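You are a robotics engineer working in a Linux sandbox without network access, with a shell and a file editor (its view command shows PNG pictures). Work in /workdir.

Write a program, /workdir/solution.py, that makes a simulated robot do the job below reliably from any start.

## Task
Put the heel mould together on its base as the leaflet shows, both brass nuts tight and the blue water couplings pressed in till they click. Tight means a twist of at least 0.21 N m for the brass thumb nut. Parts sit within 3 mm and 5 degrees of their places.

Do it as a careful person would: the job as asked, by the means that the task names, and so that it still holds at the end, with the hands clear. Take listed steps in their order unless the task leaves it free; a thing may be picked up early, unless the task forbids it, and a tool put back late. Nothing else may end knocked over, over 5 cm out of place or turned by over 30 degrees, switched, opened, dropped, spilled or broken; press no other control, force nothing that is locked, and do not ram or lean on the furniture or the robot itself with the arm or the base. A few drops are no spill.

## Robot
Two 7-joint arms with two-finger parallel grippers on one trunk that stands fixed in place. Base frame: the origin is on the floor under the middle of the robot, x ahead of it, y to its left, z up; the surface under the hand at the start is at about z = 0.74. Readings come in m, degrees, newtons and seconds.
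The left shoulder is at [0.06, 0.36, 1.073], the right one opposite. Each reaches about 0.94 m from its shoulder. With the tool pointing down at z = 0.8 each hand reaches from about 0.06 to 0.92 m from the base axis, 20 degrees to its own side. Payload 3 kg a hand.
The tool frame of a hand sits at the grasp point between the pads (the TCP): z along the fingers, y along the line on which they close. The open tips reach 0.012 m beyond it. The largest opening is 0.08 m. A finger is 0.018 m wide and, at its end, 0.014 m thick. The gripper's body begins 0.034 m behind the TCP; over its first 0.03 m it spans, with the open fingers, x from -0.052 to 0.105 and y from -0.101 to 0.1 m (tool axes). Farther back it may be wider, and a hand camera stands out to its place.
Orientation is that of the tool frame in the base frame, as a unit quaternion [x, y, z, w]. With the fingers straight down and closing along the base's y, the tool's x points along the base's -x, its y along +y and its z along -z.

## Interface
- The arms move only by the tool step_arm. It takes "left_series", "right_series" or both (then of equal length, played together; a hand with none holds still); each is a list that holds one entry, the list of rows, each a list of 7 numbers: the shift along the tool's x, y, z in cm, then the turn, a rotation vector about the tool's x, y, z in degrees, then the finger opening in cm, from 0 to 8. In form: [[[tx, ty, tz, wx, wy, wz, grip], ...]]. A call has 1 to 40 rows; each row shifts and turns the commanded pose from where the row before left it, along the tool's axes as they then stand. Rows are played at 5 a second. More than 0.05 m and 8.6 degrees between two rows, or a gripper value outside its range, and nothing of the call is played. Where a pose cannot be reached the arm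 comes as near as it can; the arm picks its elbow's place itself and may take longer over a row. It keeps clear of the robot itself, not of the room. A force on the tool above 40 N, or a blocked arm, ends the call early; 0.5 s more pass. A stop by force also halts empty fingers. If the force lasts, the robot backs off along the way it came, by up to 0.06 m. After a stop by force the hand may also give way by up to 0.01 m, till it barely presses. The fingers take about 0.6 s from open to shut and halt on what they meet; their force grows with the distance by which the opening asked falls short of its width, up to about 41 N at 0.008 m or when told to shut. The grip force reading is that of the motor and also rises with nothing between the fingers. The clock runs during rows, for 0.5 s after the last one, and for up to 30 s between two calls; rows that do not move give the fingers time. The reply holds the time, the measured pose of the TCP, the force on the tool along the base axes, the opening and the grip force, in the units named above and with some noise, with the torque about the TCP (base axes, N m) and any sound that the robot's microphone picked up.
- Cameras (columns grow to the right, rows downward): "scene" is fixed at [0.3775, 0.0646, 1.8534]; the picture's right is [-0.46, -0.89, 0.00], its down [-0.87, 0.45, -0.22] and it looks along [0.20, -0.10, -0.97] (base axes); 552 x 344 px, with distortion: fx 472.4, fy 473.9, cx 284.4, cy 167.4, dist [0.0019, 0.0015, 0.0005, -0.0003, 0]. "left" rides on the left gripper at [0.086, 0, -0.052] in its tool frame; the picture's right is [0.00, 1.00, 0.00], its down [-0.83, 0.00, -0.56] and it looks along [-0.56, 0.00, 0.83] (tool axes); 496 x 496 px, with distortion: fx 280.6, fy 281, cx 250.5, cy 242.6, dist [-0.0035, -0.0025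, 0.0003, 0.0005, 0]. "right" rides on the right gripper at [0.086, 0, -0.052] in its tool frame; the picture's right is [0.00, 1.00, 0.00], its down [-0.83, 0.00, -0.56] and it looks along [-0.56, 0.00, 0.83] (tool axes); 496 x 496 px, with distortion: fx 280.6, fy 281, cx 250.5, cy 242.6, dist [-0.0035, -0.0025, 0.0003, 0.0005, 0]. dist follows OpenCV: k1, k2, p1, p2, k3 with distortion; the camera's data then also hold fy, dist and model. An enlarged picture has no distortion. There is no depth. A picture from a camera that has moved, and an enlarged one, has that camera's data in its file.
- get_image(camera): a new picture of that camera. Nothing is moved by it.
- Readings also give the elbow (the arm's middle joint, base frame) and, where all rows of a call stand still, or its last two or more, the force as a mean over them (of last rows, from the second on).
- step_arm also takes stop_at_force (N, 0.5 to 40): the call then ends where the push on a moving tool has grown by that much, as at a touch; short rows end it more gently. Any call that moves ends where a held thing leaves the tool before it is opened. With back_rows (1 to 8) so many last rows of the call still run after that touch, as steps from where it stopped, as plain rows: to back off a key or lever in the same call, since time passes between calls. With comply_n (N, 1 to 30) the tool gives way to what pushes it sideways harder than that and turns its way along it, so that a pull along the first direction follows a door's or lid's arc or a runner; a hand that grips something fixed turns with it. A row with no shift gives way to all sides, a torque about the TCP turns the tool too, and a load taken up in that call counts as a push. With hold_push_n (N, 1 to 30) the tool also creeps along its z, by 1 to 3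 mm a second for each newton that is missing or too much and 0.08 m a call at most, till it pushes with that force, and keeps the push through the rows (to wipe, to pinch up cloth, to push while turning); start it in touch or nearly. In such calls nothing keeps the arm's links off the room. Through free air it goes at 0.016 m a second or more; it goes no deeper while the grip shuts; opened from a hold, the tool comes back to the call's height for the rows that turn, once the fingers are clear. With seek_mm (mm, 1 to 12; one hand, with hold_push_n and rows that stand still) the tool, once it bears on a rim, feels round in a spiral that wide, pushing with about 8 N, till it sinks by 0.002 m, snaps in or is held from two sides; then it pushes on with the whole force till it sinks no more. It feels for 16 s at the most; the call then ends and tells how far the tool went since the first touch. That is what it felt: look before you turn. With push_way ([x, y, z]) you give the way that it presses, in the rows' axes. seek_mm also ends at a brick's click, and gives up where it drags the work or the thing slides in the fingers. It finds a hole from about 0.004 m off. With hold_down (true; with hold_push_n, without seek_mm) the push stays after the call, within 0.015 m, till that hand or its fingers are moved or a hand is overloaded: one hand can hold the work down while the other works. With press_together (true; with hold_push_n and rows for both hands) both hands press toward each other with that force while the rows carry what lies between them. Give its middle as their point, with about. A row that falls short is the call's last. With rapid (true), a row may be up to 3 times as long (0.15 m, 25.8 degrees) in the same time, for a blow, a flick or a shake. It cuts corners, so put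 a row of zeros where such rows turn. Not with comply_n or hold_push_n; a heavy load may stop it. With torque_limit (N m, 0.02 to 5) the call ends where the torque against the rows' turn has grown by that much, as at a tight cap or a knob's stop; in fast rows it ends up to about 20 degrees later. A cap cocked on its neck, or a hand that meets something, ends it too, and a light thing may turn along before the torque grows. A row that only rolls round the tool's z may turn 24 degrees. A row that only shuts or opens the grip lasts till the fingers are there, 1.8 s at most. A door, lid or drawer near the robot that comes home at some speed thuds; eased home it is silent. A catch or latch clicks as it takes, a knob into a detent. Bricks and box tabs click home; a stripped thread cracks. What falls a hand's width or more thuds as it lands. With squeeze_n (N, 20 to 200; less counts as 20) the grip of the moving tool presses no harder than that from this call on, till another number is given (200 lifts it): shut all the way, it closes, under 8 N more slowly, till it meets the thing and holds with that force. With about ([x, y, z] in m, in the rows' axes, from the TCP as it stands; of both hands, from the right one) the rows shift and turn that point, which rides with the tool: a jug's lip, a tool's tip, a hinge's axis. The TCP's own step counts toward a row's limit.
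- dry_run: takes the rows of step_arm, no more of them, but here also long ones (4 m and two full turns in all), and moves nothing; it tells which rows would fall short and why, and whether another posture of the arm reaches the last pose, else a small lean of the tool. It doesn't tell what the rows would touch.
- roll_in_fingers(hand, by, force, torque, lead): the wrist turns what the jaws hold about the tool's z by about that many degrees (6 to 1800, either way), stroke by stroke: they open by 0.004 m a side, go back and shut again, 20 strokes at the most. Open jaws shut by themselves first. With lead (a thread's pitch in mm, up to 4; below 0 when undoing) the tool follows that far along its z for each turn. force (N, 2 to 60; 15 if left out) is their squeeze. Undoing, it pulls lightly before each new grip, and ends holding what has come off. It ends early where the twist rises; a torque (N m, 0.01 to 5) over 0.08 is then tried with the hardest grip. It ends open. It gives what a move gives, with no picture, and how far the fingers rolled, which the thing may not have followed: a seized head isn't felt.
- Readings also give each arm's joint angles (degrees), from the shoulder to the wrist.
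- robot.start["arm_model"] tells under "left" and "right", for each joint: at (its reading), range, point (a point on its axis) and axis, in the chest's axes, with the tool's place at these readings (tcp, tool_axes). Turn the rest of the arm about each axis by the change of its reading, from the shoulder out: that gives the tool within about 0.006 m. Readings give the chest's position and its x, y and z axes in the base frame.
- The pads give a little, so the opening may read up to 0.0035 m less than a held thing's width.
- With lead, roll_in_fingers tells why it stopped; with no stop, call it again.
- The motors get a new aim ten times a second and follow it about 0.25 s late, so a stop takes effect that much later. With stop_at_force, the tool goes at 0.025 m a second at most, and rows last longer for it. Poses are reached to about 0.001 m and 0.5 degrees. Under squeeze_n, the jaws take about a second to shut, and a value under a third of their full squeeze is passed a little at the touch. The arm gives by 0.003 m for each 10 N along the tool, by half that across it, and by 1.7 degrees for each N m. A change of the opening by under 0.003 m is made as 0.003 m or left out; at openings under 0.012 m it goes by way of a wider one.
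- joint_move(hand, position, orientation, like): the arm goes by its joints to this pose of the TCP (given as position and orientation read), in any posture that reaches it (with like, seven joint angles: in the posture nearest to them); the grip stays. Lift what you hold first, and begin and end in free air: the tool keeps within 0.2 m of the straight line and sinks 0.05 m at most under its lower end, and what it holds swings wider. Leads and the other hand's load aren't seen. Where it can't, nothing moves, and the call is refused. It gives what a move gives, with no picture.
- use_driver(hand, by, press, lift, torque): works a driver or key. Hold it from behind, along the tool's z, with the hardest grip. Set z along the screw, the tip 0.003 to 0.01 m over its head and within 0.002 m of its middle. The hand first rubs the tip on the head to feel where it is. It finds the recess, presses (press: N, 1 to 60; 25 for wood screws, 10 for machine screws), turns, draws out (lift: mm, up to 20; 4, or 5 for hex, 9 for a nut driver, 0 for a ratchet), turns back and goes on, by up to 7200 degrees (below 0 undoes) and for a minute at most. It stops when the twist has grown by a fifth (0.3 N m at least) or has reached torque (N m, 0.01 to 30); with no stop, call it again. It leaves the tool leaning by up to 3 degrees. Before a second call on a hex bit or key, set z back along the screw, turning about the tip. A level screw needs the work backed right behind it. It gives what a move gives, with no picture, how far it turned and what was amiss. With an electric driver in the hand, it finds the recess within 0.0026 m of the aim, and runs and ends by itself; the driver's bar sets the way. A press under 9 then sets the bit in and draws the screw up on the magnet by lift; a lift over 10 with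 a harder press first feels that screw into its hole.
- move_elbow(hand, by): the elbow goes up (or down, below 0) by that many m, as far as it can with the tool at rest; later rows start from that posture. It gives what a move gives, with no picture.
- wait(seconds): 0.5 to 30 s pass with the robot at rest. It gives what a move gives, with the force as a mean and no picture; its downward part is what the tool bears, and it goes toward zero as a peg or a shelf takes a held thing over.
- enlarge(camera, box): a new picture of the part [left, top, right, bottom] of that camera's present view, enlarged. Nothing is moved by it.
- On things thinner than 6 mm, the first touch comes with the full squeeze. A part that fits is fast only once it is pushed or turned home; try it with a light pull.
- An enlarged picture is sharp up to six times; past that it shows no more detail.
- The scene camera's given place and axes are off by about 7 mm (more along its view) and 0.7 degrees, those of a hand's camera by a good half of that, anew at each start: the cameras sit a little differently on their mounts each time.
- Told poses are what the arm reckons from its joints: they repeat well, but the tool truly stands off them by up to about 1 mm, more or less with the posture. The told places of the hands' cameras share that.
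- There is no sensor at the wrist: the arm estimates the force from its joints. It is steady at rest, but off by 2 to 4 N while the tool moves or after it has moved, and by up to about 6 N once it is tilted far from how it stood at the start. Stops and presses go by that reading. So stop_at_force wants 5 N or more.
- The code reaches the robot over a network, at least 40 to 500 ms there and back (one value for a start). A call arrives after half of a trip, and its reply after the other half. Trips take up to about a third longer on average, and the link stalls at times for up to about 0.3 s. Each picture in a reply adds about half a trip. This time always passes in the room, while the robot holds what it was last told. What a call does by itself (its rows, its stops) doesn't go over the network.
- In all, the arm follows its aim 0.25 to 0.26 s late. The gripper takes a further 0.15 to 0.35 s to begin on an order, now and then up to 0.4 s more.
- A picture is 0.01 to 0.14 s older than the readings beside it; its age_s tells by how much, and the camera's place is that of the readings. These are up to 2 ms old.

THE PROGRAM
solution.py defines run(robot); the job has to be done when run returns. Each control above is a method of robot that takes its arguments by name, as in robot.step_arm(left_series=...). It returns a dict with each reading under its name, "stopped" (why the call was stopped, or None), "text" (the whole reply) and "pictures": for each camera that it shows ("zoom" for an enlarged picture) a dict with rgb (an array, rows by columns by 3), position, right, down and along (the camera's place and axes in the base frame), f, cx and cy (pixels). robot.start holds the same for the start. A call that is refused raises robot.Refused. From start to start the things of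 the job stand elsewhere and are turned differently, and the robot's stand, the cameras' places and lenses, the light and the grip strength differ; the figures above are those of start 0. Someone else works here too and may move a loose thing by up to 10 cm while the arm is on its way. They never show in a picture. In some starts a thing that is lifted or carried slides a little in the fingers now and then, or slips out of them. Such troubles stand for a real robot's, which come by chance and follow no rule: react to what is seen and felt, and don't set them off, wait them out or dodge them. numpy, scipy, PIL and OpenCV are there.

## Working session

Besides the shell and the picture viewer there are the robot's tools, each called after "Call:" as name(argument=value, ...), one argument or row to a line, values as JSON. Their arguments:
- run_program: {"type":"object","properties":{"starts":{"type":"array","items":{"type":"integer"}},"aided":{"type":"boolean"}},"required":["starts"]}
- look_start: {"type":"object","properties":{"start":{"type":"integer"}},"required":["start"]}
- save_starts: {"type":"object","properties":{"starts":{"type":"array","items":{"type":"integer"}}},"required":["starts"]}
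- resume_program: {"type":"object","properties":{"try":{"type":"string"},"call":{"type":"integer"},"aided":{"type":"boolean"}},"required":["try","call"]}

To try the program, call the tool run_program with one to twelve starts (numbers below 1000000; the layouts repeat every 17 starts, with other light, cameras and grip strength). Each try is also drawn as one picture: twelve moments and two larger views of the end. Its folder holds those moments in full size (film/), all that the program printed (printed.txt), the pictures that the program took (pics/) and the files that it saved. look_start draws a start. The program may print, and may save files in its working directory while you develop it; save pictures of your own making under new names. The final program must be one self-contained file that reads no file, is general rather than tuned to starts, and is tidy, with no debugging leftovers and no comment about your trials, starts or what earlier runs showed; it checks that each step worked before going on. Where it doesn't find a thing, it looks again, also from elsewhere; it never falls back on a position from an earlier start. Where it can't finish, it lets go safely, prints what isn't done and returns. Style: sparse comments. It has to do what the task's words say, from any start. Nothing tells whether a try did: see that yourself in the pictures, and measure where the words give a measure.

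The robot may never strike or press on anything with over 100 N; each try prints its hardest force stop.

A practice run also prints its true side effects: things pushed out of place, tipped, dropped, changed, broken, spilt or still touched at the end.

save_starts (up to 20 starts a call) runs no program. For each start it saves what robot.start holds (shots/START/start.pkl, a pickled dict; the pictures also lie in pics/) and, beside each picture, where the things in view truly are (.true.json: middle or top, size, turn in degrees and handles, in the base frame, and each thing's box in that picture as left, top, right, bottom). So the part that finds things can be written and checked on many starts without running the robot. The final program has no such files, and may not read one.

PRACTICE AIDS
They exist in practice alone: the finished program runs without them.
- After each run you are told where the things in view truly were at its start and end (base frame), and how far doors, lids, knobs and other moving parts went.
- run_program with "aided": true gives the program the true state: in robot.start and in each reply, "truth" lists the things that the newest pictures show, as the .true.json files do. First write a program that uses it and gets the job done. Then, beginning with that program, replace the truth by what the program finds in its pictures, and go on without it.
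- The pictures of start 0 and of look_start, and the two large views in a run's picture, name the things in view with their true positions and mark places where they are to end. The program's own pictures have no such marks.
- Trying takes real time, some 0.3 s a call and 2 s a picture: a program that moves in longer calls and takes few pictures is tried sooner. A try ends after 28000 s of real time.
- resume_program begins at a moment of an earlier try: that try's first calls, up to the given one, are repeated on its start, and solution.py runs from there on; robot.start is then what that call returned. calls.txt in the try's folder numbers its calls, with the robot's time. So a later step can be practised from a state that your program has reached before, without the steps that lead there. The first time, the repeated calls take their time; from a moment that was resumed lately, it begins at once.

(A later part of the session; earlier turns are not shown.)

```bash
cd /workdir; cat src/e_bench.py; 
```

```text
CELL = 2 * MM
FLAT = (4, 4, 0.3, 0.1, 0.1, 6)
LOOSE = (3, 3, 3, 3, 3, 6)
COUNTS = {RACK: 2, PLATE: 1, PIN: 2, CAVITY: 4, LOCK: 2, SEAT: 2, PILLAR: 2, NUT: 2, SPRUE: 2, COUPLING: 2}
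MAIN_STUFF = {CAVITY: GREY, SEAT: DARK, LOCK: BRASS, NUT: BRASS, SPRUE: COPPER, COUPLING: BLUE, PIN: DARK, PILLAR: GREY}


class Thing:
    def __init__(self, shape, pose):
        self.shape, self.pose, self.slot = shape, pose, None
        self.fast, self.done, self.high, self.tries = False, False, 0.0, 0

    @property
    def middle(self):
        return self.pose(self.shape.middle)


def from_above(views, layers, height):
    """The mean of the views' layers on a level plane, and how many views show each cell."""
    size = (Relief.SIZE[1] // 2, Relief.SIZE[0] // 2)
    total = np.zeros((*size[::-1], 2), np.float32)
    for view, (layer, valid) in zip(views, layers):
        camera = view.camera
        lens = np.c_[view.f * np.eye(3)[:, :2], np.r_[view.centre, 1]]
        H = lens @ np.c_[camera.R[1] * CELL, camera.R[0] * CELL, camera.local(np.r_[Relief.LOW, TABLE + height * MM])]
        total += cv2.warpPerspective(np.dstack([layer * valid, valid]).astype(np.float32), H, size, flags=cv2.WARP_INVERSE_MAP | cv2.INTER_LINEAR)
    return total[..., 0] / np.maximum(total[..., 1], 0.5), total[..., 1]


def tints(views, stuff):
    return [(view.stuff[stuff] / 255, view.hand > 1) for view in views]


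def peaks(image, apart, least, most=30):
    """The places (in m) of the highest local maxima of a map made by from_above."""
    rows, cols = np.nonzero((image >= cv2.dilate(image, disc(apart))) & (image > least))
    found = []
    for i in np.argsort(-image[rows, cols]):
        place = Relief.LOW + CELL * np.array([rows[i], cols[i]])
        if len(found) < most and all(np.linalg.norm(place - other) > apart * CELL for other in found):
            found.append(place)
    return found


def slabs(views, stuff, width, length, height, yaws, most):
    """Rough poses of oblongs of one colour on the mat."""
    tint, mat = from_above(views, tints(views, stuff), height)[0], from_above(views, tints(views, MAT), height)[0]
    half = int(np.hypot(width, length) / 4 + 12)
    cells, scores = grid(range(-half, half + 1), range(-half, half + 1), [0]) * 2, []
    for yaw in yaws:
        out = (np.abs(cells @ turn(Z, yaw))[:, :2] - (width / 2, length / 2)).max(1).reshape(2 * half + 1, -1)
        inner, halo = (out < 0) / (out < 0).sum(), ((out > 2) & (out < 16)) / ((out > 2) & (out < 16)).sum()
        scores.append(cv2.filter2D(tint, -1, inner - halo) + 0.3 * cv2.filter2D(mat, -1, halo - inner))
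    found = peaks(np.max(scores, 0), 30, 0.4, most)
    return [Pose(turn(Z, yaws[np.argmax(np.array(scores)[(slice(None), *np.round((p - Relief.LOW) / CELL).astype(int))])]), (*p, TABLE))
            for p in found]


def square(reach, step, heights=(0,)):
    ticks = np.arange(-int(reach / step), int(reach / step) + 1) * step
    return grid(ticks, ticks, heights) * MM


def settle(shape, pose, views, relief, reach=6, turns=(0,), doubt=FLAT):
    """A search about a rough pose, then a fine fit."""
    shifts, tries = square(reach, 1.5 if reach < 10 else 2), []
    for degrees in turns:
        turned = pose.turned(turn(Z, degrees), pose(shape.middle))
        score = scan(shape, turned, shifts, views, relief, most=48 if shape.radius < 0.06 else 150)
        tries.append((score.max(), turned.shifted(shifts[score.argmax()])))
    return refine(shape, max(tries, key=lambda t: t[0])[1], views, relief, doubt)


def calibrate(views, base):
    """Finds how each camera truly sits on its hand, from where the base appears in its pictures."""
    arms, bare = list({view.arm.side: view.arm for view in views}.values()), Relief()
    views = [v for v in views if v.find(base(BASE.points))[2].mean() > 0.3]
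    spread = np.tile([3, 3, 3, 6, 6, 6, 0.6, 0.6, 0.6], len(arms))

    def unpack(x):
        own = dict(zip(arms, x[3:].reshape(-1, 9) * MM))
        return (Pose(turn(Z, x[2]) @ first.R, first.p + (x[0] * MM, x[1] * MM, 0)),
                {arm: Pose().twisted(own[arm][:6], np.zeros(3)) for arm in arms}, {arm: own[arm][6:] for arm in arms})

    def misses(x):
        pose, mounts, bias = unpack(x)
        off = np.concatenate([((v.pixel(pose(marks) + bias[v.arm], v.told @ mounts[v.arm]) - seen) * scale).ravel()
                              for v, marks, seen, scale in sightings]) / 0.4
        return np.r_[np.sign(off) * np.sqrt(4 * np.log1p(off ** 2 / 4)), x[3:] / spread]

    first, x = base, np.zeros(3 + len(spread))
    for reach, turns, doubt in ((16, (-2, 0, 2), (4, 4, 3, 0.4, 0.4, 2)), (4.5, (0,), (2, 2, 1, 0.2, 0.2, 1)),
                                (0, (0,), (1, 1, 0.5, 0.1, 0.1, 0.3))):
        sightings = []
        for view in views:
            pose = settle(BASE, base, [view], bare, reach, turns, doubt)
            if judge(BASE, pose, [view], bare, 0.7).edges > 0.4:
                shown = BASE.points[view.find(pose(BASE.points))[2]]
                marks = shown.mean(0) + np.outer((-1, 1), Y * shown[:, 1].std())
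                scale = np.linalg.norm(pose(marks[0]) - view.camera.p) / view.f / MM
                sightings.append((view, marks, view.pixel(pose(marks)), scale))
        if min(sum(s[0].arm is arm for s in sightings) for arm in arms) < 4:
            raise Trouble('the base is not seen well enough to calibrate the cameras')
        x = least_squares(misses, x).x
        base, mounts, _ = unpack(x)
        for arm in arms:
            arm.mount = mounts[arm]
    note('calibrate', len(sightings), len(views), x[3:].round(1), np.abs(misses(x)[:4 * len(sightings)]).mean() * 0.4)
    return base


def silhouette(view, things, grow=2):
    mask = np.zeros(view.rgb.shape[:2], np.uint8)
    for thing in things:
        for piece in thing.shape.pieces:
            points = thing.pose(piece)
            if view.camera.local(points)[:, 2].min() > 0.01:
                cv2.fillConvexPoly(mask, cv2.convexHull(view.pixel(points).astype(np.int32)), 1)
    depth = (view.camera.p[2] - TABLE) / max(0.3, -view.camera.R[2, 2])
    return cv2.dilate(mask, disc(min(20, int(grow * MM * view.f / depth) + 1))) > 0


def blends_in(thing, views, layers):
    """The share of a thing's surroundings that has its own colour."""
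    around = [np.zeros(1)]
    for view, (layer, valid) in zip(views, layers):
        if view.find(thing.middle)[2]:
            around.append(layer[silhouette(view, [thing], 6) & ~silhouette(view, [thing], 2) & valid])
    return np.concatenate(around).mean()


def best_views(views, point, most):
    """Those that show the point largest, and not at their rim."""
    around = point + corners((-8, -8, 0), (8, 8, 0)) * MM
    shown = [v for v in views if v.find(around)[2].all()]
    return sorted(shown, key=lambda v: np.linalg.norm(point - v.camera.p) / v.f)[:most]


class Bench:
    """What is known to stand on the table."""

    def __init__(self):
        self.things, self.base, self.leads, self.hunches = [], None, [], []
        self.clutter = np.zeros(Relief.SIZE, np.float32)
        self.top = np.ones((Relief.SIZE[0] // 2, Relief.SIZE[1] // 2), np.uint8)

    def add(self, shape, pose):
        self.things.append(Thing(shape, pose))
        return self.things[-1]

    def all(self, shape):
        return [thing for thing in self.things if thing.shape is shape]

    def missing(self):
        return [shape for shape, count in COUNTS.items() if len(self.all(shape)) < count]

    def loose(self):
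        return [t for t in self.things if t.slot is None and t.shape not in (BASE, LEAFLET, RACK)]

    def lose(self, thing):
        self.things.remove(thing)
        self.leads.append(thing.middle)

    def lift(self, thing):
        """How high over the table it lies, in mm."""
        return (thing.pose(thing.shape.hull)[:, 2].min() - TABLE) / MM

    def riders(self, thing):
        """The loose parts that lie on it."""
        own = Relief([thing])
        return [t for t in self.loose() if self.lift(t) > self.lift(thing) + 2 and (own.map[own.cells(t.pose(t.shape.hull))] > 0).any()]

    def relief(self, *but, least=0.0):
        return Relief([thing for thing in self.things if thing not in but], np.maximum(self.clutter, least))

    def solids(self, *but):
        return Relief([thing for thing in self.things if thing not in but])

    def overlaps(self, shape, pose, *but):
        skin = pose(shape.skin[:200] - 1.4 * MM * shape.normals[:200])
        for thing in self.things:
            if thing not in but and np.linalg.norm(thing.middle - skin[0]) < thing.shape.radius + 2 * shape.radius:
                if thing.shape.inside(thing.pose.local(skin)).mean() > 0.04:
                    return True
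        return False

    def find_large(self, shape, views, yaws):
        """Adds the racks or the plate."""
        (width, length, _), height = np.ptp(shape.hull, axis=0) / MM, shape.boxes[0][1][2] / MM
        relief, found = self.solids(), []
        for pose in slabs(views, shape.stuff[0] if shape is RACK else GREY, width, length, height, yaws, 6):
            pose = settle(shape, pose, views, relief, 7, (-2, 0, 2))
            found.append((judge(shape, pose, views, relief, 0.7), pose))
        for verdict, pose in sorted(found, key=lambda f: -f[0].weight):
            if verdict.edges > 0.42 and len(self.all(shape)) < COUNTS[shape] and not self.overlaps(shape, pose):
                note('found', shape.name, pose.p.round(4), heading(pose.R[:, 0]), *verdict)
                self.add(shape, pose)

    def map_table(self, views):
        mat = from_above(views, tints(views, MAT), 0)[0] > 0.7
        _, labels, stats, _ = cv2.connectedComponentsWithStats(cv2.erode(mat.astype(np.uint8), disc(2)))
        rows, cols = np.nonzero(labels == 1 + stats[1:, cv2.CC_STAT_AREA].argmax())
        self.top = cv2.fillConvexPoly(np.zeros_like(self.top), cv2.convexHull(np.c_[cols, rows].astype(np.int32)), 1)

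    def on_table(self, points, margin=0):
        cells = np.clip(np.round((points[..., :2] - Relief.LOW) / CELL).astype(int), 0, np.array(self.top.shape) - 1)
        return (cv2.erode(self.top, disc(margin // 2)) if margin else self.top)[cells[..., 0], cells[..., 1]] > 0

    def map_clutter(self, views):
        """Whatever is not mat and not a known thing is taken to fill all the room that the pictures leave it."""
        layers = [(view.stuff[MAT] < 100, (view.hand > 1) & ~silhouette(view, self.things, 4)) for view in views]
        clutter, standing = np.zeros(self.top.shape, np.float32), None
        for height in range(5, 80, 10):
            share, count = from_above(views, layers, height)
            filled = cv2.morphologyEx(((share > 0.8) & (count > 0.9) & (self.top > 0)).astype(np.uint8), cv2.MORPH_OPEN, disc(3))
            standing = cv2.dilate(filled, disc(8)) if standing is None else standing
            clutter[(filled & standing) > 0] = (height + 10) * MM
        self.clutter = cv2.resize(clutter, Relief.SIZE[::-1], interpolation=cv2.INTER_NEAREST)

    def identify(self, shape, spot, views, relief, rests, floors=(0,), reach=12, but=()):
        """The pose of a part near the spot that the pictures bear out best, with their verdict."""
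        views, tries = best_views(views, np.r_[spot[:2], TABLE + 0.015 + max(floors) * MM], 4), []
        shifts = square(reach * max(1, shape.radius / 0.025), 2, sorted(floors))
        for rest in rests if views else ():
            upright = abs(rest[2, 2]) > 0.99
            yaws = np.arange(0, shape.period if upright else 360, np.degrees(4.5 * MM / shape.radius))
            scored = []
            for yaw in yaws if len(yaws) else [0]:
                pose = shape.resting(turn(Z, yaw) @ rest, spot, TABLE)
                score = scan(shape, pose, shifts, views[:3], relief if max(floors) == 0 else Relief.BARE)
                scored += [(score[i], yaw, pose.shifted(shifts[i])) for i in np.argsort(-score)[:1 + 4 * (len(floors) > 1)]]
            chosen = []
            for score, yaw, pose in sorted(scored, key=lambda s: -s[0]):
                if score > 0.7 and len(chosen) < 3 and all(abs(wrap(yaw - other)) > 25 or len(floors) > 1 for other in chosen):
                    chosen.append(yaw)
                    raised = (pose(shape.hull)[:, 2].min() - TABLE) > 2 * MM
                    pose = refine(shape, pose, views, relief, LOOSE if raised else FLAT)
                    if self.on_table(pose(shape.middle), 8) and not self.overlaps(shape, pose, *but):
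                        verdict = judge(shape, pose, views, relief, 0.6)
                        tries.append((verdict._replace(weight=verdict.weight - 0.5 * (rest is not shape.rests[0])), pose))
        return max(tries, key=lambda t: t[0].weight, default=(Verdict(0, 0, -9), None))

    def review(self, views):
        """Forgets the loose things that the views show to be gone."""
        for thing in self.loose() + self.all(RACK):
            seen, relief = best_views(views, thing.middle, 3), self.solids(thing)
            if sum(len(s.points) for s in sights(thing.shape, thing.pose, seen, relief)) > 40:
                verdict = judge(thing.shape, refine(thing.shape, thing.pose, seen, relief, FLAT), seen, relief, 0.7)
                if verdict.edges < 0.35:
                    note('gone', thing.shape.name, thing.middle.round(3), *verdict)
                    self.lose(thing)

    def find(self, views):
        """Adds missing things that the views show: on the mat first, then on top of other things."""
        for shape, step in ((RACK, 5), (PLATE, 2.5)):
            if shape in self.missing() and views:
                self.find_large(shape, views, np.arange(0, 180, step))
        for rack in self.all(RACK) if PILLAR in self.missing() else ():
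            relief = self.solids()
            for end in (-1, 1):
                pose = rack.pose @ Pose(p=(0, end * 0.06, 0.004))
                seen = best_views(views, pose(PILLAR.middle), 5)
                if seen and not self.overlaps(PILLAR, pose, rack):
                    pose = refine(PILLAR, pose, seen, relief, (1, 1, 1, 1, 1, 1))
                    verdict = judge(PILLAR, pose, seen, relief, 0.7)
                    note('  pillar?', pose.p.round(4), *verdict)
                    if verdict.edges > 0.4 and PILLAR in self.missing():
                        self.add(PILLAR, pose)
        for wide in (False, True):
            for shape in MAIN_STUFF:
                if shape in self.missing() and views:
                    self.find_kind(shape, views, wide)

    def find_kind(self, shape, views, wide):
        stuff, relief = MAIN_STUFF[shape], self.solids()
        hiding = [t for t in self.things if not wide or t.shape is LEAFLET or (t.shape.stuff == stuff).mean() > 0.5]
        masks = [silhouette(view, hiding) for view in views]
        layers = [(view.stuff[stuff] / 255 * ~mask, (view.hand > 1) & ~mask) for view, mask in zip(views, masks)]
        tall, size = np.ptp(shape.hull[:, 2]) / MM, min(shape.radius, 0.03) / CELL
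        heights = range(8, 130, 12) if wide else (12,) if shape is PILLAR else (0.9 * tall, 0.5 * tall)
        tints_ = [from_above(views, layers, height)[0] for height in heights]
        blobs = np.max([cv2.GaussianBlur(t, (0, 0), size / 3) - cv2.GaussianBlur(t, (0, 0), size * 1.2) * 1.5 for t in tints_], 0)
        found = []
        for spot in peaks(blobs * self.top, max(5, int(size / 2)), 0.12, 3 + 3 * (COUNTS[shape] - len(self.all(shape)))):
            options = [self.identify(shape, spot, views, relief, shape.rests if wide else shape.rests[:1])]
            under = -relief.gap(np.r_[spot, TABLE] + square(8, 4)).min() / MM
            if wide and 3 < under < 120:
                options.append(self.identify(shape, spot, views, relief, shape.rests, np.arange(max(3, under - 30), under + 3, 3), 10))
            verdict, pose = options[0]
            if not wide and verdict.weight > 0:
                options.append(self.identify(shape, pose(shape.middle), views, relief, shape.rests[1:], reach=8))
            verdict, pose = max(options, key=lambda t: t[0].weight)
            if pose is not None:
                found.append((verdict, pose))
        for verdict, pose in sorted(found, key=lambda f: -f[0].weight):
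            if not self.overlaps(shape, pose):
                lost = blends_in(Thing(shape, pose), views, layers)
                good = verdict.good and verdict.weight > 2.2 and lost < 0.35 and shape in self.missing()
                note('found' if good else '  no', shape.name, pose(shape.middle).round(4), int(angle(pose.R[:, 2], Z)), *verdict, lost, wide)
                if good:
                    self.add(shape, pose)
                elif verdict.weight > 0.8:
                    self.hunches.append((verdict.weight - 2 * lost, shape, pose(shape.middle)))
```

```bash
cd /workdir; cat src/f_plan.py; 
```

```text
PAD = np.array([0, 0, 3.3 * MM])
LEANS = (0, *(k * lean for lean in (8, 15, 20, 25, 30, 35, 40, 43, 46, 50, 55, 60) for k in (1, -1)))
ROOM = 7 * MM
PLATE_LINE = 0.095
Goal = collections.namedtuple('Goal', 'cost pose settled slot')
Move = collections.namedtuple('Move', 'cost thing arm grasp width goal')
Pull = collections.namedtuple('Pull', 'cost arm opening start end')


def hand_cloud():
    """Points on the shut fingers and on the rest of the hand."""
    clouds = []
    for i, piece in enumerate(hand_pieces(0)):
        pitch, hull = (3 if i in (0, 2) else 5 if i < 8 else 14) * MM, ConvexHull(piece)
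        points = []
        for triangle in piece[hull.simplices[hull.equations[:, 2] > -0.5]]:
            n = int(np.linalg.norm(triangle - np.roll(triangle, 1, 0), axis=1).max() / pitch * 1.5) + 1
            points.append(np.array([(a, b, n - a - b) for a in range(n + 1) for b in range(n + 1 - a)]) / n @ triangle)
        points = np.vstack(points)
        clouds.append(np.vstack([piece[hull.vertices], points[np.unique(np.round(points / pitch), axis=0, return_index=True)[1]]]))
    return np.vstack(clouds[:4]), np.vstack(clouds[4:])


FINGERS, PALM = hand_cloud()


def fingers(*openings):
    return np.vstack([FINGERS + np.outer(np.sign(FINGERS[:, 1] + 1e-6 * (np.arange(len(FINGERS)) - len(FINGERS) / 2)), Y) * opening / 2
                      for opening in openings])


def stacked(poses):
    return np.array([pose.R for pose in poses]), np.array([pose.p for pose in poses])


def floors(points, R, p, relief, margins):
    """For many poses of a cloud: how low each can come from above, for each margin (mm) around the things."""
    _, first, back = np.unique(np.round(np.c_[R[:, :, :2].reshape(-1, 6) * 200, p[:, :2] / (0.5 * MM)]).astype(int), axis=0,
                               return_index=True, return_inverse=True)
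    points, found = points.astype(np.float32), []
    for i in np.array_split(first, len(first) // 40 + 1):
        cloud = points @ np.swapaxes(R[i], 1, 2).astype(np.float32) + (p[i] * (1, 1, 0)).astype(np.float32)[:, None]
        cells = relief.cells(cloud)
        found.append(np.transpose([(relief.grown(m)[cells] - cloud[..., 2]).max(1, initial=-1) for m in margins]))
    return TABLE + np.vstack(found)[back.ravel()]


def crowding(points, R, p, relief, cost):
    """Adds to the cost of each pose how close the cloud comes to things; inf where it does not pass."""
    cost = cost.copy()
    for cloud in points[::12], points:
        alive = np.flatnonzero(cost < np.inf)
        if len(alive):
            tight = floors(cloud, R[alive], p[alive], relief, (1, 3, 6)) > p[alive, 2:] - 1.3 * MM
            cost[alive] += np.where(tight[:, 0], np.inf, tight[:, 1:] @ (1.0, 0.4) * (cloud is points))
    return cost


def headroom(forearm, relief):
    return np.minimum(relief.gap(forearm, 28) - 0.058, relief.gap(forearm, 52) - 0.03).min(1)


def reach_cost(arm, R, p, relief):
    cost, forearm = arm.posture(R, p)
    return np.where(headroom(forearm, relief) < 0, np.inf, cost)


def squared(shape, pose):
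    """The pose put into the way of resting that it is close to, if there is one."""
    axis = max(pose.R.T if shape.period else pose.R.T[2:], key=lambda a: abs(a[2]))
    if abs(axis[2]) < 0.99:
        return pose
    return pose.turned(swing(axis * np.sign(axis[2]), Z), pose(shape.middle))


def closing_ways(shape, pose):
    if shape.period:
        return [k * axis for axis in pose.R.T for k in (1, -1) if abs(axis[2]) < 0.2]
    start = heading(pose.R[:, 2]) if abs(pose.R[2, 2]) < 0.99 else 0
    return [level(start + degrees) for degrees in range(0, 360, 15)]


@functools.lru_cache(500)
def pad_places(shape, attitude_):
    """For a part in this attitude, its centre at the origin and the jaws closing along y: the width, and rows of
    a lean, a place of the pads and a cost. A small part with no faces square to the jaws is simply pinched."""
    R = np.reshape(attitude_, (3, 3))
    skin, normals, extra = (shape.skin - shape.centre) @ R.T, shape.normals @ R[1], 0
    along, rows, full = skin[:, 1], [], None
    faces = [skin[(k * along > (k * along).max() - 0.8 * MM) & (k * normals > 0.98) & (np.abs(skin[:, 0]) < 0.05)] for k in (1, -1)]
    if not min(map(len, faces)):
        faces, extra = [grid(*[(-2 * MM, 0, 2 * MM)] * 3)], 4
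    if np.ptp(along) > 0.062 or extra and shape.radius > 0.022:
        return 0, np.zeros((0, 5))
    lo, hi = np.vstack(faces).min(0), np.vstack(faces).max(0)
    offsets = np.arange(-13, 14) * 3 * MM
    pads = grid(offsets[(offsets > lo[0] - 5 * MM) & (offsets < hi[0] + 5 * MM)], [(along.max() + along.min()) / 2],
                np.arange(hi[2] + 8 * MM, max(lo[2] - 4 * MM, hi[2] - 0.04), -1.5 * MM))
    for lean in LEANS:
        borne = np.min([(np.abs((face - pads[:, None]) @ attitude(0, lean)[:, ::2]) < 7.8 * MM).all(2).sum(1) for face in faces], 0)
        full = full or max(1, 0.85 * borne.max())
        cost = extra + 2 * (1 - np.minimum(borne / full, 1)) + abs(lean) / 25 + 0.5 * (lean != 0) + np.abs(pads[:, 0]) / shape.play
        rows.append(np.c_[np.full(len(pads), lean), pads, cost][borne > 0.3 * full])
    return np.ptp(along), np.vstack(rows)


def holds(shape, pose):
    """Tool poses that hold the part, with their costs, by the width that they close on."""
    found = collections.defaultdict(list)
    for way in closing_ways(shape, pose):
        frame = Pose(turn(Z, heading(way) - 90), pose(shape.centre))
        R = frame.R.T @ pose.R
        width, rows = pad_places(shape, tuple(np.round(R if shape.period else swing(Z, R[:, 2]), 3).ravel() + 0.0))
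        if len(rows):
            R = frame.R @ Rotation.from_rotvec(np.outer(np.radians(rows[:, 0]), Y)).as_matrix() @ DOWN
            found[round(width / 0.002) * 0.002].append((R, frame(rows[:, 1:4]) - R @ PAD, rows[:, 4]))
    return {width: [np.concatenate(column) for column in zip(*groups)] for width, groups in found.items()}


def tippings(shape, R, axis):
    """Turns about a level axis after which the part can be let go: the turn, that at which it settles, and a cost."""
    degrees, hull = np.arange(-200, 201), (shape.hull - shape.centre) @ R.T
    height = -(np.outer(np.cos(np.radians(degrees)), hull @ Z) + np.outer(np.sin(np.radians(degrees)), hull @ np.cross(Z, axis))).min(1)
    bends = np.diff(np.sign(np.diff(height)))
    crests = np.r_[-200, degrees[1:-1][bends < 0], 200]
    for rest in degrees[1:-1][(bends > 0) & (np.abs(degrees[1:-1]) < 135) & (np.abs(degrees[1:-1]) > 5)]:
        toward = (rest - crests) * np.sign(rest)
        for short in (0, 8, 14, 20, 28):
            if short == 0 or short < toward[toward > 0].min() - 9:
                yield rest - np.sign(rest) * short, rest, short / 12 + 4 * (np.abs(toward).min() < 11)


class Planner:
    def __init__(self, bench, arms):
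        self.bench, self.arms, self.failed = bench, arms, []

    def grasps(self, thing, without=(), suits=None):
        """Batches of ways to take a thing, the likeliest first: the least cost to come, arm, width, poses and costs."""
        pose, batches = squared(thing.shape, thing.pose), []
        around, including = self.bench.relief(thing, *without), self.bench.relief(*without)
        for width, (R, p, cost) in holds(thing.shape, pose).items():
            keep = suits(np.swapaxes(R, 1, 2) @ pose.R) if suits else np.ones(len(R), bool)
            R, p, cost = R[keep], p[keep], cost[keep]
            for grasp in self.failed:
                cost = cost + 1.5 * (np.linalg.norm(p - grasp.p, axis=1) < 0.02) * ((R * grasp.R).sum((1, 2)) > 2.85)
            for arm in self.arms if len(R) else ():
                total = cost + reach_cost(arm, R, p, including)
                order = np.argsort(total, kind='stable')[:(total < np.inf).sum()]
                batches += [(total[i[0]], arm, width, R[i], p[i], total[i])
                            for i in np.split(order, 150 * 2 ** np.arange(10)) if len(i)]
        for least, arm, width, R, p, cost in sorted(batches, key=lambda batch: batch[0]):
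            cost = crowding(PALM, R, p, including, crowding(fingers(width + ROOM, width), R, p, around, cost))
            yield least, arm, width, R[cost < np.inf], p[cost < np.inf], cost[cost < np.inf]

    def moves(self, thing, goals, without=(), suits=None):
        """For each goal that the thing can be taken to in one grip, the best such move; the best of all comes first."""
        shape, pose, relief, found = thing.shape, squared(thing.shape, thing.pose), self.bench.relief(thing, *without), {}
        shifts, extra = stacked([goal.pose @ pose.inv() for goal in goals]), np.array([goal.cost for goal in goals])
        for least, arm, width, R, p, cost in self.grasps(thing, without, suits):
            if found and least > min(move.cost for move in found.values()) - extra.min():
                break
            z, y = (shifts[0][:, 2] @ R[:, :, k].T for k in (2, 1))
            to, by = np.nonzero((z < -0.48) & (np.abs(y) < 0.2))
            if len(to):
                there = shifts[0][to] @ R[by], np.einsum('nij,nj->ni', shifts[0][to], p[by]) + shifts[1][to]
                total = cost[by] + extra[to] + reach_cost(arm, *there, relief) + 0.4 * ramp(there[0][:, 0, 0], -1, 1)
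                total = crowding(PALM, *there, relief, crowding(fingers(width + 5 * MM, width), *there, relief, total))
                order = np.argsort(total)[:(total < np.inf).sum()]
                for i in order[np.unique(to[order], return_index=True)[1]]:
                    if to[i] not in found or total[i] < found[to[i]].cost:
                        grasp = Pose(R[by[i]], p[by[i]])
                        found[to[i]] = Move(total[i], thing, arm, grasp, np.ptp(pose(shape.skin) @ grasp.R[:, 1]), goals[to[i]])
        return sorted(found.values(), key=lambda move: move.cost)

    def place_of(self, slot):
        return self.bench.all(slot.host)[0].pose @ slot.local

    def into(self, thing, slots, without=()):
        """Moves that take a thing straight to one of the slots."""
        goals = [Goal(0.25 * short, pose.shifted(short * MM * Z), pose, slot) for slot in slots
                 for pose in thing.shape.copies(self.place_of(slot)) for short in slot.shorts]
        most = np.cos(np.radians(1 if thing.shape is NUT else 61))
        return self.moves(thing, goals, without, lambda held: (-held[:, 2, 2] > most) & (np.abs(held[:, 1, 2]) < 0.1))

    def spots(self, thing, most):
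        """Roomy places on the table within easy reach, with their costs."""
        bench = self.bench
        rim = cv2.erode(bench.top, disc(20)) > 0
        room = cv2.distanceTransform((bench.relief(thing).map[::2, ::2] == 0).astype(np.uint8), cv2.DIST_L2, 5) * CELL
        x, y = np.indices(room.shape) * CELL + np.reshape(Relief.LOW, (2, 1, 1))
        merit = np.minimum(room, 0.13) / 0.03 - np.hypot((x - 0.43) / 0.14, y / 0.2) ** 2
        merit = ((merit + 20) * rim * (room > min(thing.shape.radius, 0.03) + 0.02)).astype(np.float32)
        found = []
        while len(found) < most and merit.max() > 0:
            cell = np.unravel_index(merit.argmax(), merit.shape)
            found.append((np.array([x[cell], y[cell]]), (24.4 - merit[cell]) / 2))
            merit[np.hypot(x - x[cell], y - y[cell]) < 0.06] = 0
        return found

    def aside(self, thing, tip=False):
        """Moves that put a thing on a free part of the table: as it is, or tipped so that it stands more nearly upright."""
        shape, pose, relief = thing.shape, squared(thing.shape, thing.pose), self.bench.relief(thing)
        turns = [(pose.R, pose.R, 0)]
        if tip:
            ways = [way for way in closing_ways(shape, pose) if 0 <= heading(way) + 1 < 180 and abs(way @ pose.R[:, 2]) < 0.05]
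            turns = [(turn(way, at) @ pose.R, turn(way, rest) @ pose.R, cost) for way in ways
                     for at, rest, cost in tippings(shape, pose.R, way) if (turn(way, rest) @ pose.R)[2, 2] > pose.R[2, 2] + 0.5]
        goals = []
        for spot, price in self.spots(thing, 12 if shape is PLATE else 3 if tip else 5):
            for (R, settled, cost), yaw in itertools.product(turns, range(0, 360, 15 if len(turns) < 9 else 45)):
                poses = [shape.resting(turn(Z, yaw) @ attitude, spot, TABLE) for attitude in (R, settled)]
                goals.append(Goal(price + cost, *poses, None))
        if not goals:
            return []
        R, p = stacked([goal.pose for goal in goals])
        close = floors(shape.skin[:300], R, p, relief, (12, 30, 50)) > p[:, 2:] + 2 * MM
        goals = [goal._replace(cost=goal.cost + 1.5 * near.sum()) for goal, near in zip(goals, close)
                 if not near[0] and self.bench.on_table(goal.pose(shape.skin[:60])).all()]
        return self.moves(thing, goals) if goals else []

    def by_way_of_table(self, thing, slots):
        """Moves onto the table from where the thing can be taken to a slot, or else is more nearly upright."""
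        moves = self.aside(thing) + (self.aside(thing, True) if thing.pose.R[2, 2] < 0.9 else [])
        start, tried, found = thing.pose, set(), []
        for move in sorted(moves, key=lambda move: move.cost - 2 * move.goal.settled.R[2, 2]):
            settled = move.goal.settled
            key = (*np.round(settled(thing.shape.middle)[:2], 2), *np.round(1.5 * settled.R[:, 2]))
            if key not in tried and len(tried) < 14 and sum(cost < 25 for cost, _ in found) < 4:
                tried.add(key)
                thing.pose = settled
                onward = self.into(thing, slots)
                thing.pose = start
                found.append((move.cost + (onward[0].cost if onward else 50 - 20 * settled.R[2, 2]), move))
        return [move for _, move in sorted(found, key=lambda pair: pair[0])]

    def can_take(self, thing, without=()):
        return any(len(batch[-1]) for batch in self.grasps(thing, without))

    def pulls(self, plate, without=()):
        """Ways to draw the plate toward the base, with fingers behind its edge or behind one of its rings."""
        base, found = self.bench.base.pose, []
        pose = base.inv() @ PLATE.nearest(plate.pose, base)
        around, including = self.bench.relief(plate, *without), self.bench.relief(*without)
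        hooks = [(OPEN, 0.026, 3 * MM, 12 * MM, np.arange(-6, 7) * 0.015), (0, 0.026, 3 * MM, 12 * MM, np.arange(-8, 9) * 0.015),
                 (0, 0.009, 15 * MM, 19 * MM, np.array([-PORT_Y, PORT_Y]) * MM)]

        def behind(along):
            return pose((0, along, 0))[0] - PLATE_LINE
        for (opening, catch, low, high, places), yaw, lean in itertools.product(hooks, (0, 180), LEANS):
            R, tips, stops, cost = attitude(yaw, lean), fingers(opening), [], []
            height = low - (tips @ R[2]).min()
            x = PLATE_LINE + catch - (tips @ R[0])[tips @ R[2] + height < high].min()
            for along in places:
                feet = along + np.array([-1, 1]) * (opening / 2 + 7 * MM)
                if abs(along) < opening / 2 - 5 * MM:
                    stop, gain = 0, behind(0) + abs(behind(feet[0]) - behind(feet[1]))
                else:
                    inner, gain = min(feet, key=abs), min((behind(np.sign(along) * 0.143) + 0.014) / 2, behind(0))
                    stop = behind(inner) - gain * (1 + abs(inner) / 0.143)
                back = max(map(behind, feet)) + 5 * MM
                stops.append([(x + way, pose((0, along, 0))[1], height) for way in (back, (back + stop) / 2, stop)])
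                cost.append(abs(lean) / 25 + abs(along) / 0.05 + (opening == 0) + low / 0.005 - gain / 0.005 if gain > 3 * MM else np.inf)
            stops, Rs, sink = base(stops), np.tile(base.R @ R, (len(stops), 1, 1)), -3.5 * MM * (low > 0.01) * Z
            for arm in self.arms:
                total = np.array(cost)
                for i, relief in enumerate((including, around, around)):
                    total = total + reach_cost(arm, Rs, stops[:, i], relief) * (i == 0 or 1e-9)
                    total = crowding(np.vstack([tips, PALM]), Rs, stops[:, i], relief, total)
                found += [Pull(total[i], arm, opening, Pose(Rs[i], stops[i, 0] + sink), Pose(Rs[i], stops[i, 2] + sink))
                          for i in np.flatnonzero(total < np.inf)]
        return sorted(found, key=lambda pull: pull.cost)
```

```bash
cd /workdir; cat src/g_work.py; 
```

```text
HAND = np.vstack([PALM, fingers(0, OPEN / 2, OPEN)])
TOUCH = 10


class Mover:
    """Moves the hands over the table and looks at things."""

    def __init__(self, bench, arms):
        self.bench, self.arms = bench, arms
        self.move = self.held = None

    def routes(self, arm, start, target, load=None, but=()):
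        """Ways over everything from one pose to another, straight or by the near side of the table; the best first."""
        relief, found = self.bench.relief(*but, least=0.05), []
        cloud = HAND if load is None else np.vstack([HAND, load])
        inward = [Pose(end.R, np.clip(end.p, (0.47, -0.45, 0), (0.5, 0.45, 9))) for end in (start, target)]
        for via in ([], inward[:1], inward[1:], inward):
            ends = [start, *via, target]
            R, p = stacked([start] + [pose for a, b in zip(ends, ends[1:]) for pose in arm.between(a, b, 0.012, 5)])
            lowest = floors(cloud, R, p, relief, (10,)).max() + 0.012
            for floor in lowest + 0.02 * np.arange(8):
                cost, forearm = arm.posture(R, np.maximum(p, (-9, -9, floor)))
                if headroom(forearm, relief).min() > 0:
                    break
            cost = floor - TABLE + 0.04 * len(via) + 0.3 * (cost.max() == np.inf)
            stops = [Pose(end.R, np.maximum(end.p, (-9, -9, floor))) for end in ends] + [target]
            if cost < 0.2 and not via:
                yield stops
            else:
                found.append((cost, stops))
        yield from (stops for _, stops in sorted(found, key=lambda pair: pair[0]))

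    def over(self, pose, least=0.06, cloud=HAND):
        """The pose raised till the hand is clear of everything, however wide it opens."""
        floor = floors(cloud, *stacked([pose]), self.bench.relief(), (10,))[0, 0]
        return Pose(pose.R, (*pose.p[:2], max(pose.p[2] + least, floor + 0.012)))

    def load(self, arm):
        return self.held(self.move.thing.shape.skin[:500]) if self.held and self.move.arm is arm else None

    def fly(self, arm, target):
        if self.load(arm) is None and arm.grip < OPEN:
            self.drive(arm, self.over(arm.aim, 0), step=0.01)
            arm.grip = OPEN
        for stops in self.routes(arm, arm.aim, target, self.load(arm)):
            if arm.can(*stops):
                return self.drive(arm, *[stop for stop in stops[:-1] for _ in range(3)], target, target)
        raise Trouble(f'the {arm.side} hand finds no way')

    def park(self, arm):
        if not arm.is_home:
            self.fly(arm, arm.home)

    def travel(self, arm, target):
        for other in self.arms:
            if other is not arm:
                self.park(other)
        self.fly(arm, target)

    def drive(self, arm, *stops, **options):
        """A move that may be stopped only by a touch that it feels for; gives whether it was."""
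        stopped = arm.go(*stops, **options)['stopped']
        self.check_hold(stopped)
        if stopped and 'stop_at_force' not in options:
            raise Trouble(f'the {arm.side} hand was {stopped}')
        return bool(stopped)

    def check_hold(self, stopped):
        if stopped and 'as was asked' not in stopped: note('  STOP', stopped, self.move and self.move.arm.width, self.move and self.move.arm.pose.p.round(3), self.move and self.move.arm.heard)
        if self.held and ('left the tool' in str(stopped) or self.move.arm.width < 3 * MM):
            self.bench.leads.append((self.move.arm.pose @ self.held)(self.move.thing.shape.middle))
            self.held = None
            raise Trouble(f'the {self.move.thing.shape.name} slipped out')

    def lower(self, arm, end, past=0.0, force=TOUCH, first=()):
        """Goes down to a pose, or till it touches; gives how far short of it the hand stays."""
        n = 0 if self.held else int((arm.aim.p[2] - end.p[2] - 0.01) / (5 * MM))
        if n < 2 or not self.drive(arm, end.shifted(0.01 * Z), step=5 * MM, stop_at_force=force):
            self.drive(arm, *first, end.shifted(-past * Z), step=2 * MM, stop_at_force=force)
        note('  lower', ((arm.pose.p - end.p) / MM).round(1), arm.read('ft_force').round(1), arm.state['stopped'], arm.heard)
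        return arm.pose.p[2] - end.p[2]

    def peer(self, point, distance, span, count=2):
        """Pictures of a place from several sides."""
        relief, options, views = self.bench.relief(), [], []
        marks = point + square(span / MM / 4, span / MM / 8)
        marks[:, 2] += np.clip(5 * MM - relief.gap(marks), 0, None)
        for arm in self.arms:
            poses = [arm.aiming(point, distance * k, attitude(yaw, lean))
                     for k in (1, 1.35) for yaw in range(0, 360, 30) for lean in (-12, 4, 20)]
            R, p = stacked(poses)
            low = floors(HAND[::3], R, p, relief, (15,))[:, 0] + 0.02 > p[:, 2]
            for pose, cost in zip(poses, np.where(low, np.inf, reach_cost(arm, R, p, relief))):
                way = pose(arm.lens.p) - point
                hidden = (relief.gap(marks[:, None] + unit(point + way - marks)[:, None] * RAY[10:, None]) < 0).any(1).mean()
                options.append([cost + 6 * hidden + 3 * np.linalg.norm(way) / distance + arm.effort(pose), arm, pose, way])
        for _ in range(count + 4):
            cost, arm, pose, way = min(options, key=lambda option: option[0])
            if cost == np.inf or len(views) == count:
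                break
            for option in options:
                option[0] += 4 * ramp(angle(option[3], way), 50, 5)
            with contextlib.suppress(Trouble):
                self.travel(arm, pose)
                views.append(arm.look(point, span))
        return views

    def confirm(self, arm, thing):
        """Fits a thing anew from where the hand hovers; gives how it has shifted, if only a little."""
        shape, bench, old = thing.shape, self.bench, squared(thing.shape, thing.pose)
        views, relief = [arm.look(thing.middle, 2 * shape.radius + 0.04)], bench.solids(thing)
        pose = settle(shape, old, views, relief, 5)
        verdict = judge(shape, pose, views, relief, 0.6)
        shot(views[0], [(shape, pose)], 'confirm')
        note('  confirm', *verdict, *shape.apart(pose, old))
        if verdict.edges < 0.78 and shape in MAIN_STUFF:
            other = bench.identify(shape, thing.middle, views, relief, shape.rests, (max(0, bench.lift(thing)),), but=(thing,))
            note('  identify', *other[0])
            if other[0].edges > verdict.edges + 0.06:
                verdict, pose = other
        if not verdict.good or verdict.edges < 0.5:
            bench.lose(thing)
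            raise Trouble(f'the {shape.name} is not where it was')
        thing.pose = shape.nearest(squared(shape, pose), old)
        shift, turned = shape.apart(thing.pose, old)
        if shift > 2.5 or turned > 4:
            raise Trouble(f'the {shape.name} lies otherwise than thought')
        return thing.pose @ old.inv()


class Worker(Mover):
    """Handles single parts and keeps the bench up to date."""

    def take(self, move):
        arm, thing = move.arm, move.thing
        self.travel(arm, self.over(move.grasp))
        grasp = self.confirm(arm, thing) @ move.grasp
        held = grasp.inv() @ thing.pose
        routes = self.routes(arm, grasp, move.goal.pose @ held.inv(), held(thing.shape.skin[:500]), (thing,))
        if not any(arm.can(grasp, *stops) for stops in routes):
            raise Trouble('the move is out of reach')
        arm.grip = move.width + ROOM
        self.drive(arm, *[self.over(grasp)] * 4)
        if self.lower(arm, grasp) > 2.5 * MM:
            raise Trouble(f'something is in the way of the {thing.shape.name}')
        held = held.shifted(((arm.pose.inv() @ thing.pose).p - held.p) * (1, 0, 1))
        arm.open(0)
        note('  shut', arm.width / MM, move.width / MM, arm.read('gripper_force'))
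        if not 0.6 * move.width < arm.width < move.width + 2 * MM:
            arm.open(move.width + ROOM)
            raise Trouble(f'the grip on the {thing.shape.name} failed')
        self.bench.things.remove(thing)
        self.move, self.held = move, held
        self.drive(arm, grasp.shifted(0.03 * Z), step=4 * MM)

    def in_hand(self):
        """Sees how the part sits in the fingers."""
        arm, shape = self.move.arm, self.move.thing.shape
        tool, start = arm.pose, arm.pose @ self.held
        views = [arm.look(start(shape.middle), 2 * shape.radius + 0.025)]
        pose = refine(shape, start, views, Relief.BARE, (1, 1, 1, 0.4, 0.6, 0.4), axes=tool.R)
        edges, tries = judge(shape, pose, views, Relief.BARE).edges, []
        if edges < 0.8:
            steps = grid(range(-12, 13), [0], range(-12, 13)) @ tool.R.T * MM
            for degrees in range(-27, 28, 3):
                turned = start.turned(turn(tool.R[:, 1], degrees), tool(PAD))
                score = scan(shape, turned, steps, views, Relief.BARE, 100) - 5 * np.linalg.norm(steps, axis=1)
                tries.append((score.max() - abs(degrees) / 500, turned.shifted(steps[score.argmax()])))
            for _, rough in sorted(tries, key=lambda t: -t[0])[:4]:
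                other = refine(shape, rough, views, Relief.BARE, (2, 1, 2, 0.5, 3, 0.5), axes=tool.R)
                if judge(shape, other, views, Relief.BARE).edges > edges + 0.05:
                    edges, pose = judge(shape, other, views, Relief.BARE).edges, other
        shot(views[0], [(shape, pose)], 'hand')
        note('  in hand', edges, ((pose(shape.middle) - start(shape.middle)) @ tool.R / MM).round(1), np.degrees(rotvec(pose.R @ start.R.T) @ tool.R).round(1))
        if edges > 0.45:
            self.held = tool.inv() @ pose

    def host_shift(self, arm, slot):
        """How far a slot seems to lie from where it is thought to be; the held part's look shares that error."""
        shape, host, view = self.move.thing.shape, self.bench.all(slot.host)[0], arm.view(5, 5, 490, 490)
        for piece in shape.pieces:
            view.cover(view.camera.local((arm.pose @ self.held)(piece)))
        relief = self.bench.solids(host)
        pose = refine(host.shape, host.pose, [view], relief, (1, 1, 0.3, 0.05, 0.05, 0.1), (1.5, 1, 0.6))
        shot(view, [(host.shape, pose)], 'host')
        note('  host', judge(host.shape, pose, [view], relief).edges, ((pose(slot.local.p) - host.pose(slot.local.p)) / MM).round(1))
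        if judge(host.shape, pose, [view], relief).edges > 0.45:
            return pose(slot.local.p) - host.pose(slot.local.p)
        return arm.pose.R[:, 1] * self.held(shape.middle)[1]

    def insert(self):
        """Brings the held part into its slot; gives the tool's pose for the part fully home."""
        arm, goal, slot = self.move.arm, self.move.goal, self.move.goal.slot
        aside = self.bench.all(slot.host)[0].pose.R @ slot.aside
        hover, gate = aside + (slot.entry + 0.012) * Z, (0.017 if aside.any() else slot.entry + 3 * MM) * Z
        self.travel(arm, (goal.settled @ self.held.inv()).shifted(hover))
        for radius in (1.5, 2.5, 1.5):
            self.in_hand()
            seat = goal.settled.shifted(self.host_shift(arm, slot)) @ self.held.inv()
            self.drive(arm, *[seat.shifted(hover)] * 3, step=5 * MM)
            if self.lower(arm, seat.shifted(aside + gate)) < 2 * MM:
                arm.aim = arm.pose
                if self.feel_in(arm, seat, seat.shifted(gate), radius * MM):
                    if aside.any():
                        snug = Pose(seat.R, (*(seat.p - aside / 2)[:2], arm.pose.p[2] + MM))
                        self.drive(arm, snug, step=MM, stop_at_force=TOUCH)
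                    return seat
            self.drive(arm, Pose(seat.R, (*arm.pose.p[:2], seat.p[2] + hover[2])), step=4 * MM)
        raise Trouble(f'the {slot.name} does not go in')

    def feel_in(self, arm, seat, gate, radius):
        """Lowers the part into its slot; where it catches, pushes harder, then tries all round."""
        goal = self.move.goal
        short = goal.pose.p - goal.settled.p
        enough = max(short[2] + 1.5 * MM, goal.slot.tight)
        self.lower(arm, seat.shifted(short), 1.5 * MM, first=[gate] * 2)
        for degrees in (None, 0, 180, 60, 240, 120, 300):
            high = arm.pose.p[2] - seat.p[2]
            if high < enough:
                return True
            if degrees is None:
                self.lower(arm, seat.shifted(short), 4 * MM, 2 * TOUCH)
            else:
                aim = seat.shifted(radius * level(degrees))
                self.drive(arm, arm.pose.shifted(4 * MM * Z), *[aim.shifted((high + 4 * MM) * Z)] * 2)
                self.lower(arm, aim.shifted(short), 2 * MM, 1.5 * TOUCH)
        return arm.pose.p[2] - seat.p[2] < max(enough, min(goal.slot.entry / 2, 6 * MM))

    def push(self, arm, force):
        """Presses down till the hand sinks no more."""
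        for _ in range(4):
            before = arm.pose.p[2]
            arm.press(force, 6)
            note('  push', (arm.pose.p[2] - before) / MM, arm.read('ft_force').round(1), arm.state['stopped'], arm.heard)
            if before - arm.pose.p[2] < 0.6 * MM:
                break

    def tighten(self, arm, seat):
        """Screws the nut down; it is tight once the twist has stopped the wrist, and at once stops it again."""
        stops = 0
        for _ in range(6):
            reply = arm.act('roll_in_fingers', by=1800, force=60, torque=0.3, lead=1.25)
            note('  roll', ((arm.pose.p - seat.p) / MM).round(1), reply['stopped'], arm.heard, arm.state['clock'])
            stops = stops * (reply['fingers rolled'] < 120) + 1 if 'torque asked' in str(reply['stopped']) else 0
            if stops == 2:
                break
        arm.grip = arm.width
        return stops == 2

    def set_down(self, pose):
        """Lowers the held part to a pose; gives how far short of it the part stays."""
        arm, end = self.move.arm, pose @ self.held.inv()
        self.travel(arm, self.over(end, 0.02, self.load(arm)))
        return self.lower(arm, end, 1 * MM)

    def let_go(self, pose):
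        """Opens a little and rises; the part is taken to be at the pose."""
        arm, thing = self.move.arm, self.move.thing
        thing.pose, self.held = pose, None
        self.bench.things.append(thing)
        if arm.grip == 0:
            arm.open(max(arm.width, self.move.width) + 5 * MM)
        self.withdraw(arm)

    def withdraw(self, arm):
        self.drive(arm, arm.pose.shifted(0.02 * Z), step=4 * MM)
        self.drive(arm, self.over(arm.aim, 0.035))
        arm.open(OPEN)

    def put_back(self):
        self.set_down(self.move.thing.pose)
        self.let_go(self.move.thing.pose)

    def transfer(self, move):
        arm, thing, goal = move.arm, move.thing, move.goal
        note('==', thing.shape.name, thing.middle.round(3), 'to', goal.slot.name if goal.slot else goal.pose.p.round(3), arm.side, move.cost, desc(move.grasp), '>', desc(goal.pose @ squared(thing.shape, thing.pose).inv() @ move.grasp), 'clock', arm.state['clock'])
        self.take(move)
        if goal.slot is None:
            if self.set_down(goal.pose) > 0.015:
                raise Trouble('the place on the table is not free')
            self.let_go(goal.settled)
            with contextlib.suppress(Trouble):
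                self.confirm(arm, thing)
            return
        snaps, seat = arm.snaps, self.insert()
        thing.slot, thing.tries = goal.slot, 0
        if goal.slot.tight and thing.shape is not NUT:
            self.push(arm, 25)
        thing.fast = self.tighten(arm, seat) if thing.shape is NUT else arm.snaps > snaps or thing.shape is not COUPLING
        self.let_go(goal.settled)
        self.inspect(arm, thing)

    def inspect(self, arm, thing):
        """Sees whether a part sits in its slot, and how high; if not, it is noted where it is, or lost."""
        shape, place, relief = thing.shape, thing.pose, self.bench.solids(thing)
        views, fits = [arm.look(thing.middle, 2 * shape.radius + 0.04)], []
        for shifts, doubt in ((np.zeros((1, 3)), (0.5, 0.5, 1)), (square(0, 1, range(28)), (0.4, 0.4, 3)), (square(12, 1.5), (3, 3, 0.4))):
            start = place.shifted(shifts[scan(shape, place, shifts, views, relief, 100).argmax()])
            pose = refine(shape, start, views, relief, (*doubt, 1, 1, 1))
            fits.append((judge(shape, pose, views, relief).edges - 0.04 * len(fits), pose))
        edges, pose = max(fits, key=lambda fit: fit[0])
        off, tilt = pose(shape.middle) - thing.middle, shape.apart(pose, place)[1]
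        shot(views[0], [(shape, pose)], 'seat')
        note('  seated', np.round([f[0] for f in fits], 2), (off / MM).round(1), tilt, thing.fast)
        thing.high = max(off[2], 0.0)
        thing.done = thing.fast and thing.high < 2 * MM and tilt < 3.5
        if edges < 0.5:
            self.bench.lose(thing)
            raise Trouble(f'the {thing.slot.name} is not seen in its place')
        if np.linalg.norm(off[:2]) > 2.5 * MM or not (thing.done or thing.slot.tight or thing.tries < 1 and shape is not CAVITY):
            thing.pose, thing.slot, thing.done, thing.tries = pose, None, False, 0
            raise Trouble(f'the {shape.name} does not sit right')

    def secure(self, thing):
        """Screws or presses home a part that is in its slot but not yet fast."""
        nut, top = thing.shape is NUT, thing.pose((0, 0, thing.shape.hull[:, 2].max()))
        note('== secure', thing.slot.name, thing.high / MM, thing.tries)
        thing.tries += 1
        tip = (0, 0, 0) if nut else (4.5 * MM, 0, 0.012)
        options = [(arm, Pose(R, top - R @ tip)) for arm in self.arms for R in map(attitude, range(0, 360, 30))]
        relief = self.bench.relief(thing)
        arm, seat = min(options, key=lambda o: reach_cost(o[0], *stacked([o[1]]), relief)[0] + o[0].effort(o[1]))
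        self.travel(arm, self.over(seat, 0.035 + thing.high))
        snaps = arm.snaps
        arm.open(0.04 if nut else 0)
        if nut:
            self.lower(arm, seat.shifted(thing.high * Z))
            thing.fast = self.tighten(arm, seat)
        else:
            self.lower(arm, seat, 1.5 * MM)
            self.push(arm, 30 if thing.slot.tight else 15)
            if thing.slot.tight and (arm.pose.p[2] > seat.p[2] + 2 * MM or not thing.fast and arm.snaps == snaps):
                self.drive(arm, arm.pose.shifted(3 * MM * Z), step=3 * MM)
                self.lower(arm, seat, 0.016, 36)
            thing.fast = thing.fast or arm.snaps > snaps
        self.withdraw(arm)
        self.inspect(arm, thing)

    def pull(self, plate, pull):
        arm = pull.arm
        note('== pull', arm.side, pull.opening, desc(pull.start), np.linalg.norm(pull.start.p - pull.end.p))
        self.travel(arm, self.over(pull.start))
        self.confirm(arm, plate)
        if not arm.can(pull.start, pull.end, self.over(pull.end)):
            raise Trouble('the plate is out of reach')
        arm.open(pull.opening)
        if self.lower(arm, pull.start) > 3 * MM:
            raise Trouble('something is in the way behind the plate')
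        self.bench.lose(plate)
        self.drive(arm, pull.end, pull.end, step=4 * MM, stop_at_force=25)
        note('  pulled', ((arm.pose.p - pull.end.p) / MM).round(1), arm.read('ft_force'), arm.state['stopped'])
        clear = arm.pose.shifted(2 * MM * unit(pull.start.p - pull.end.p))
        self.drive(arm, clear, clear, clear.shifted(0.03 * Z), step=4 * MM)
```

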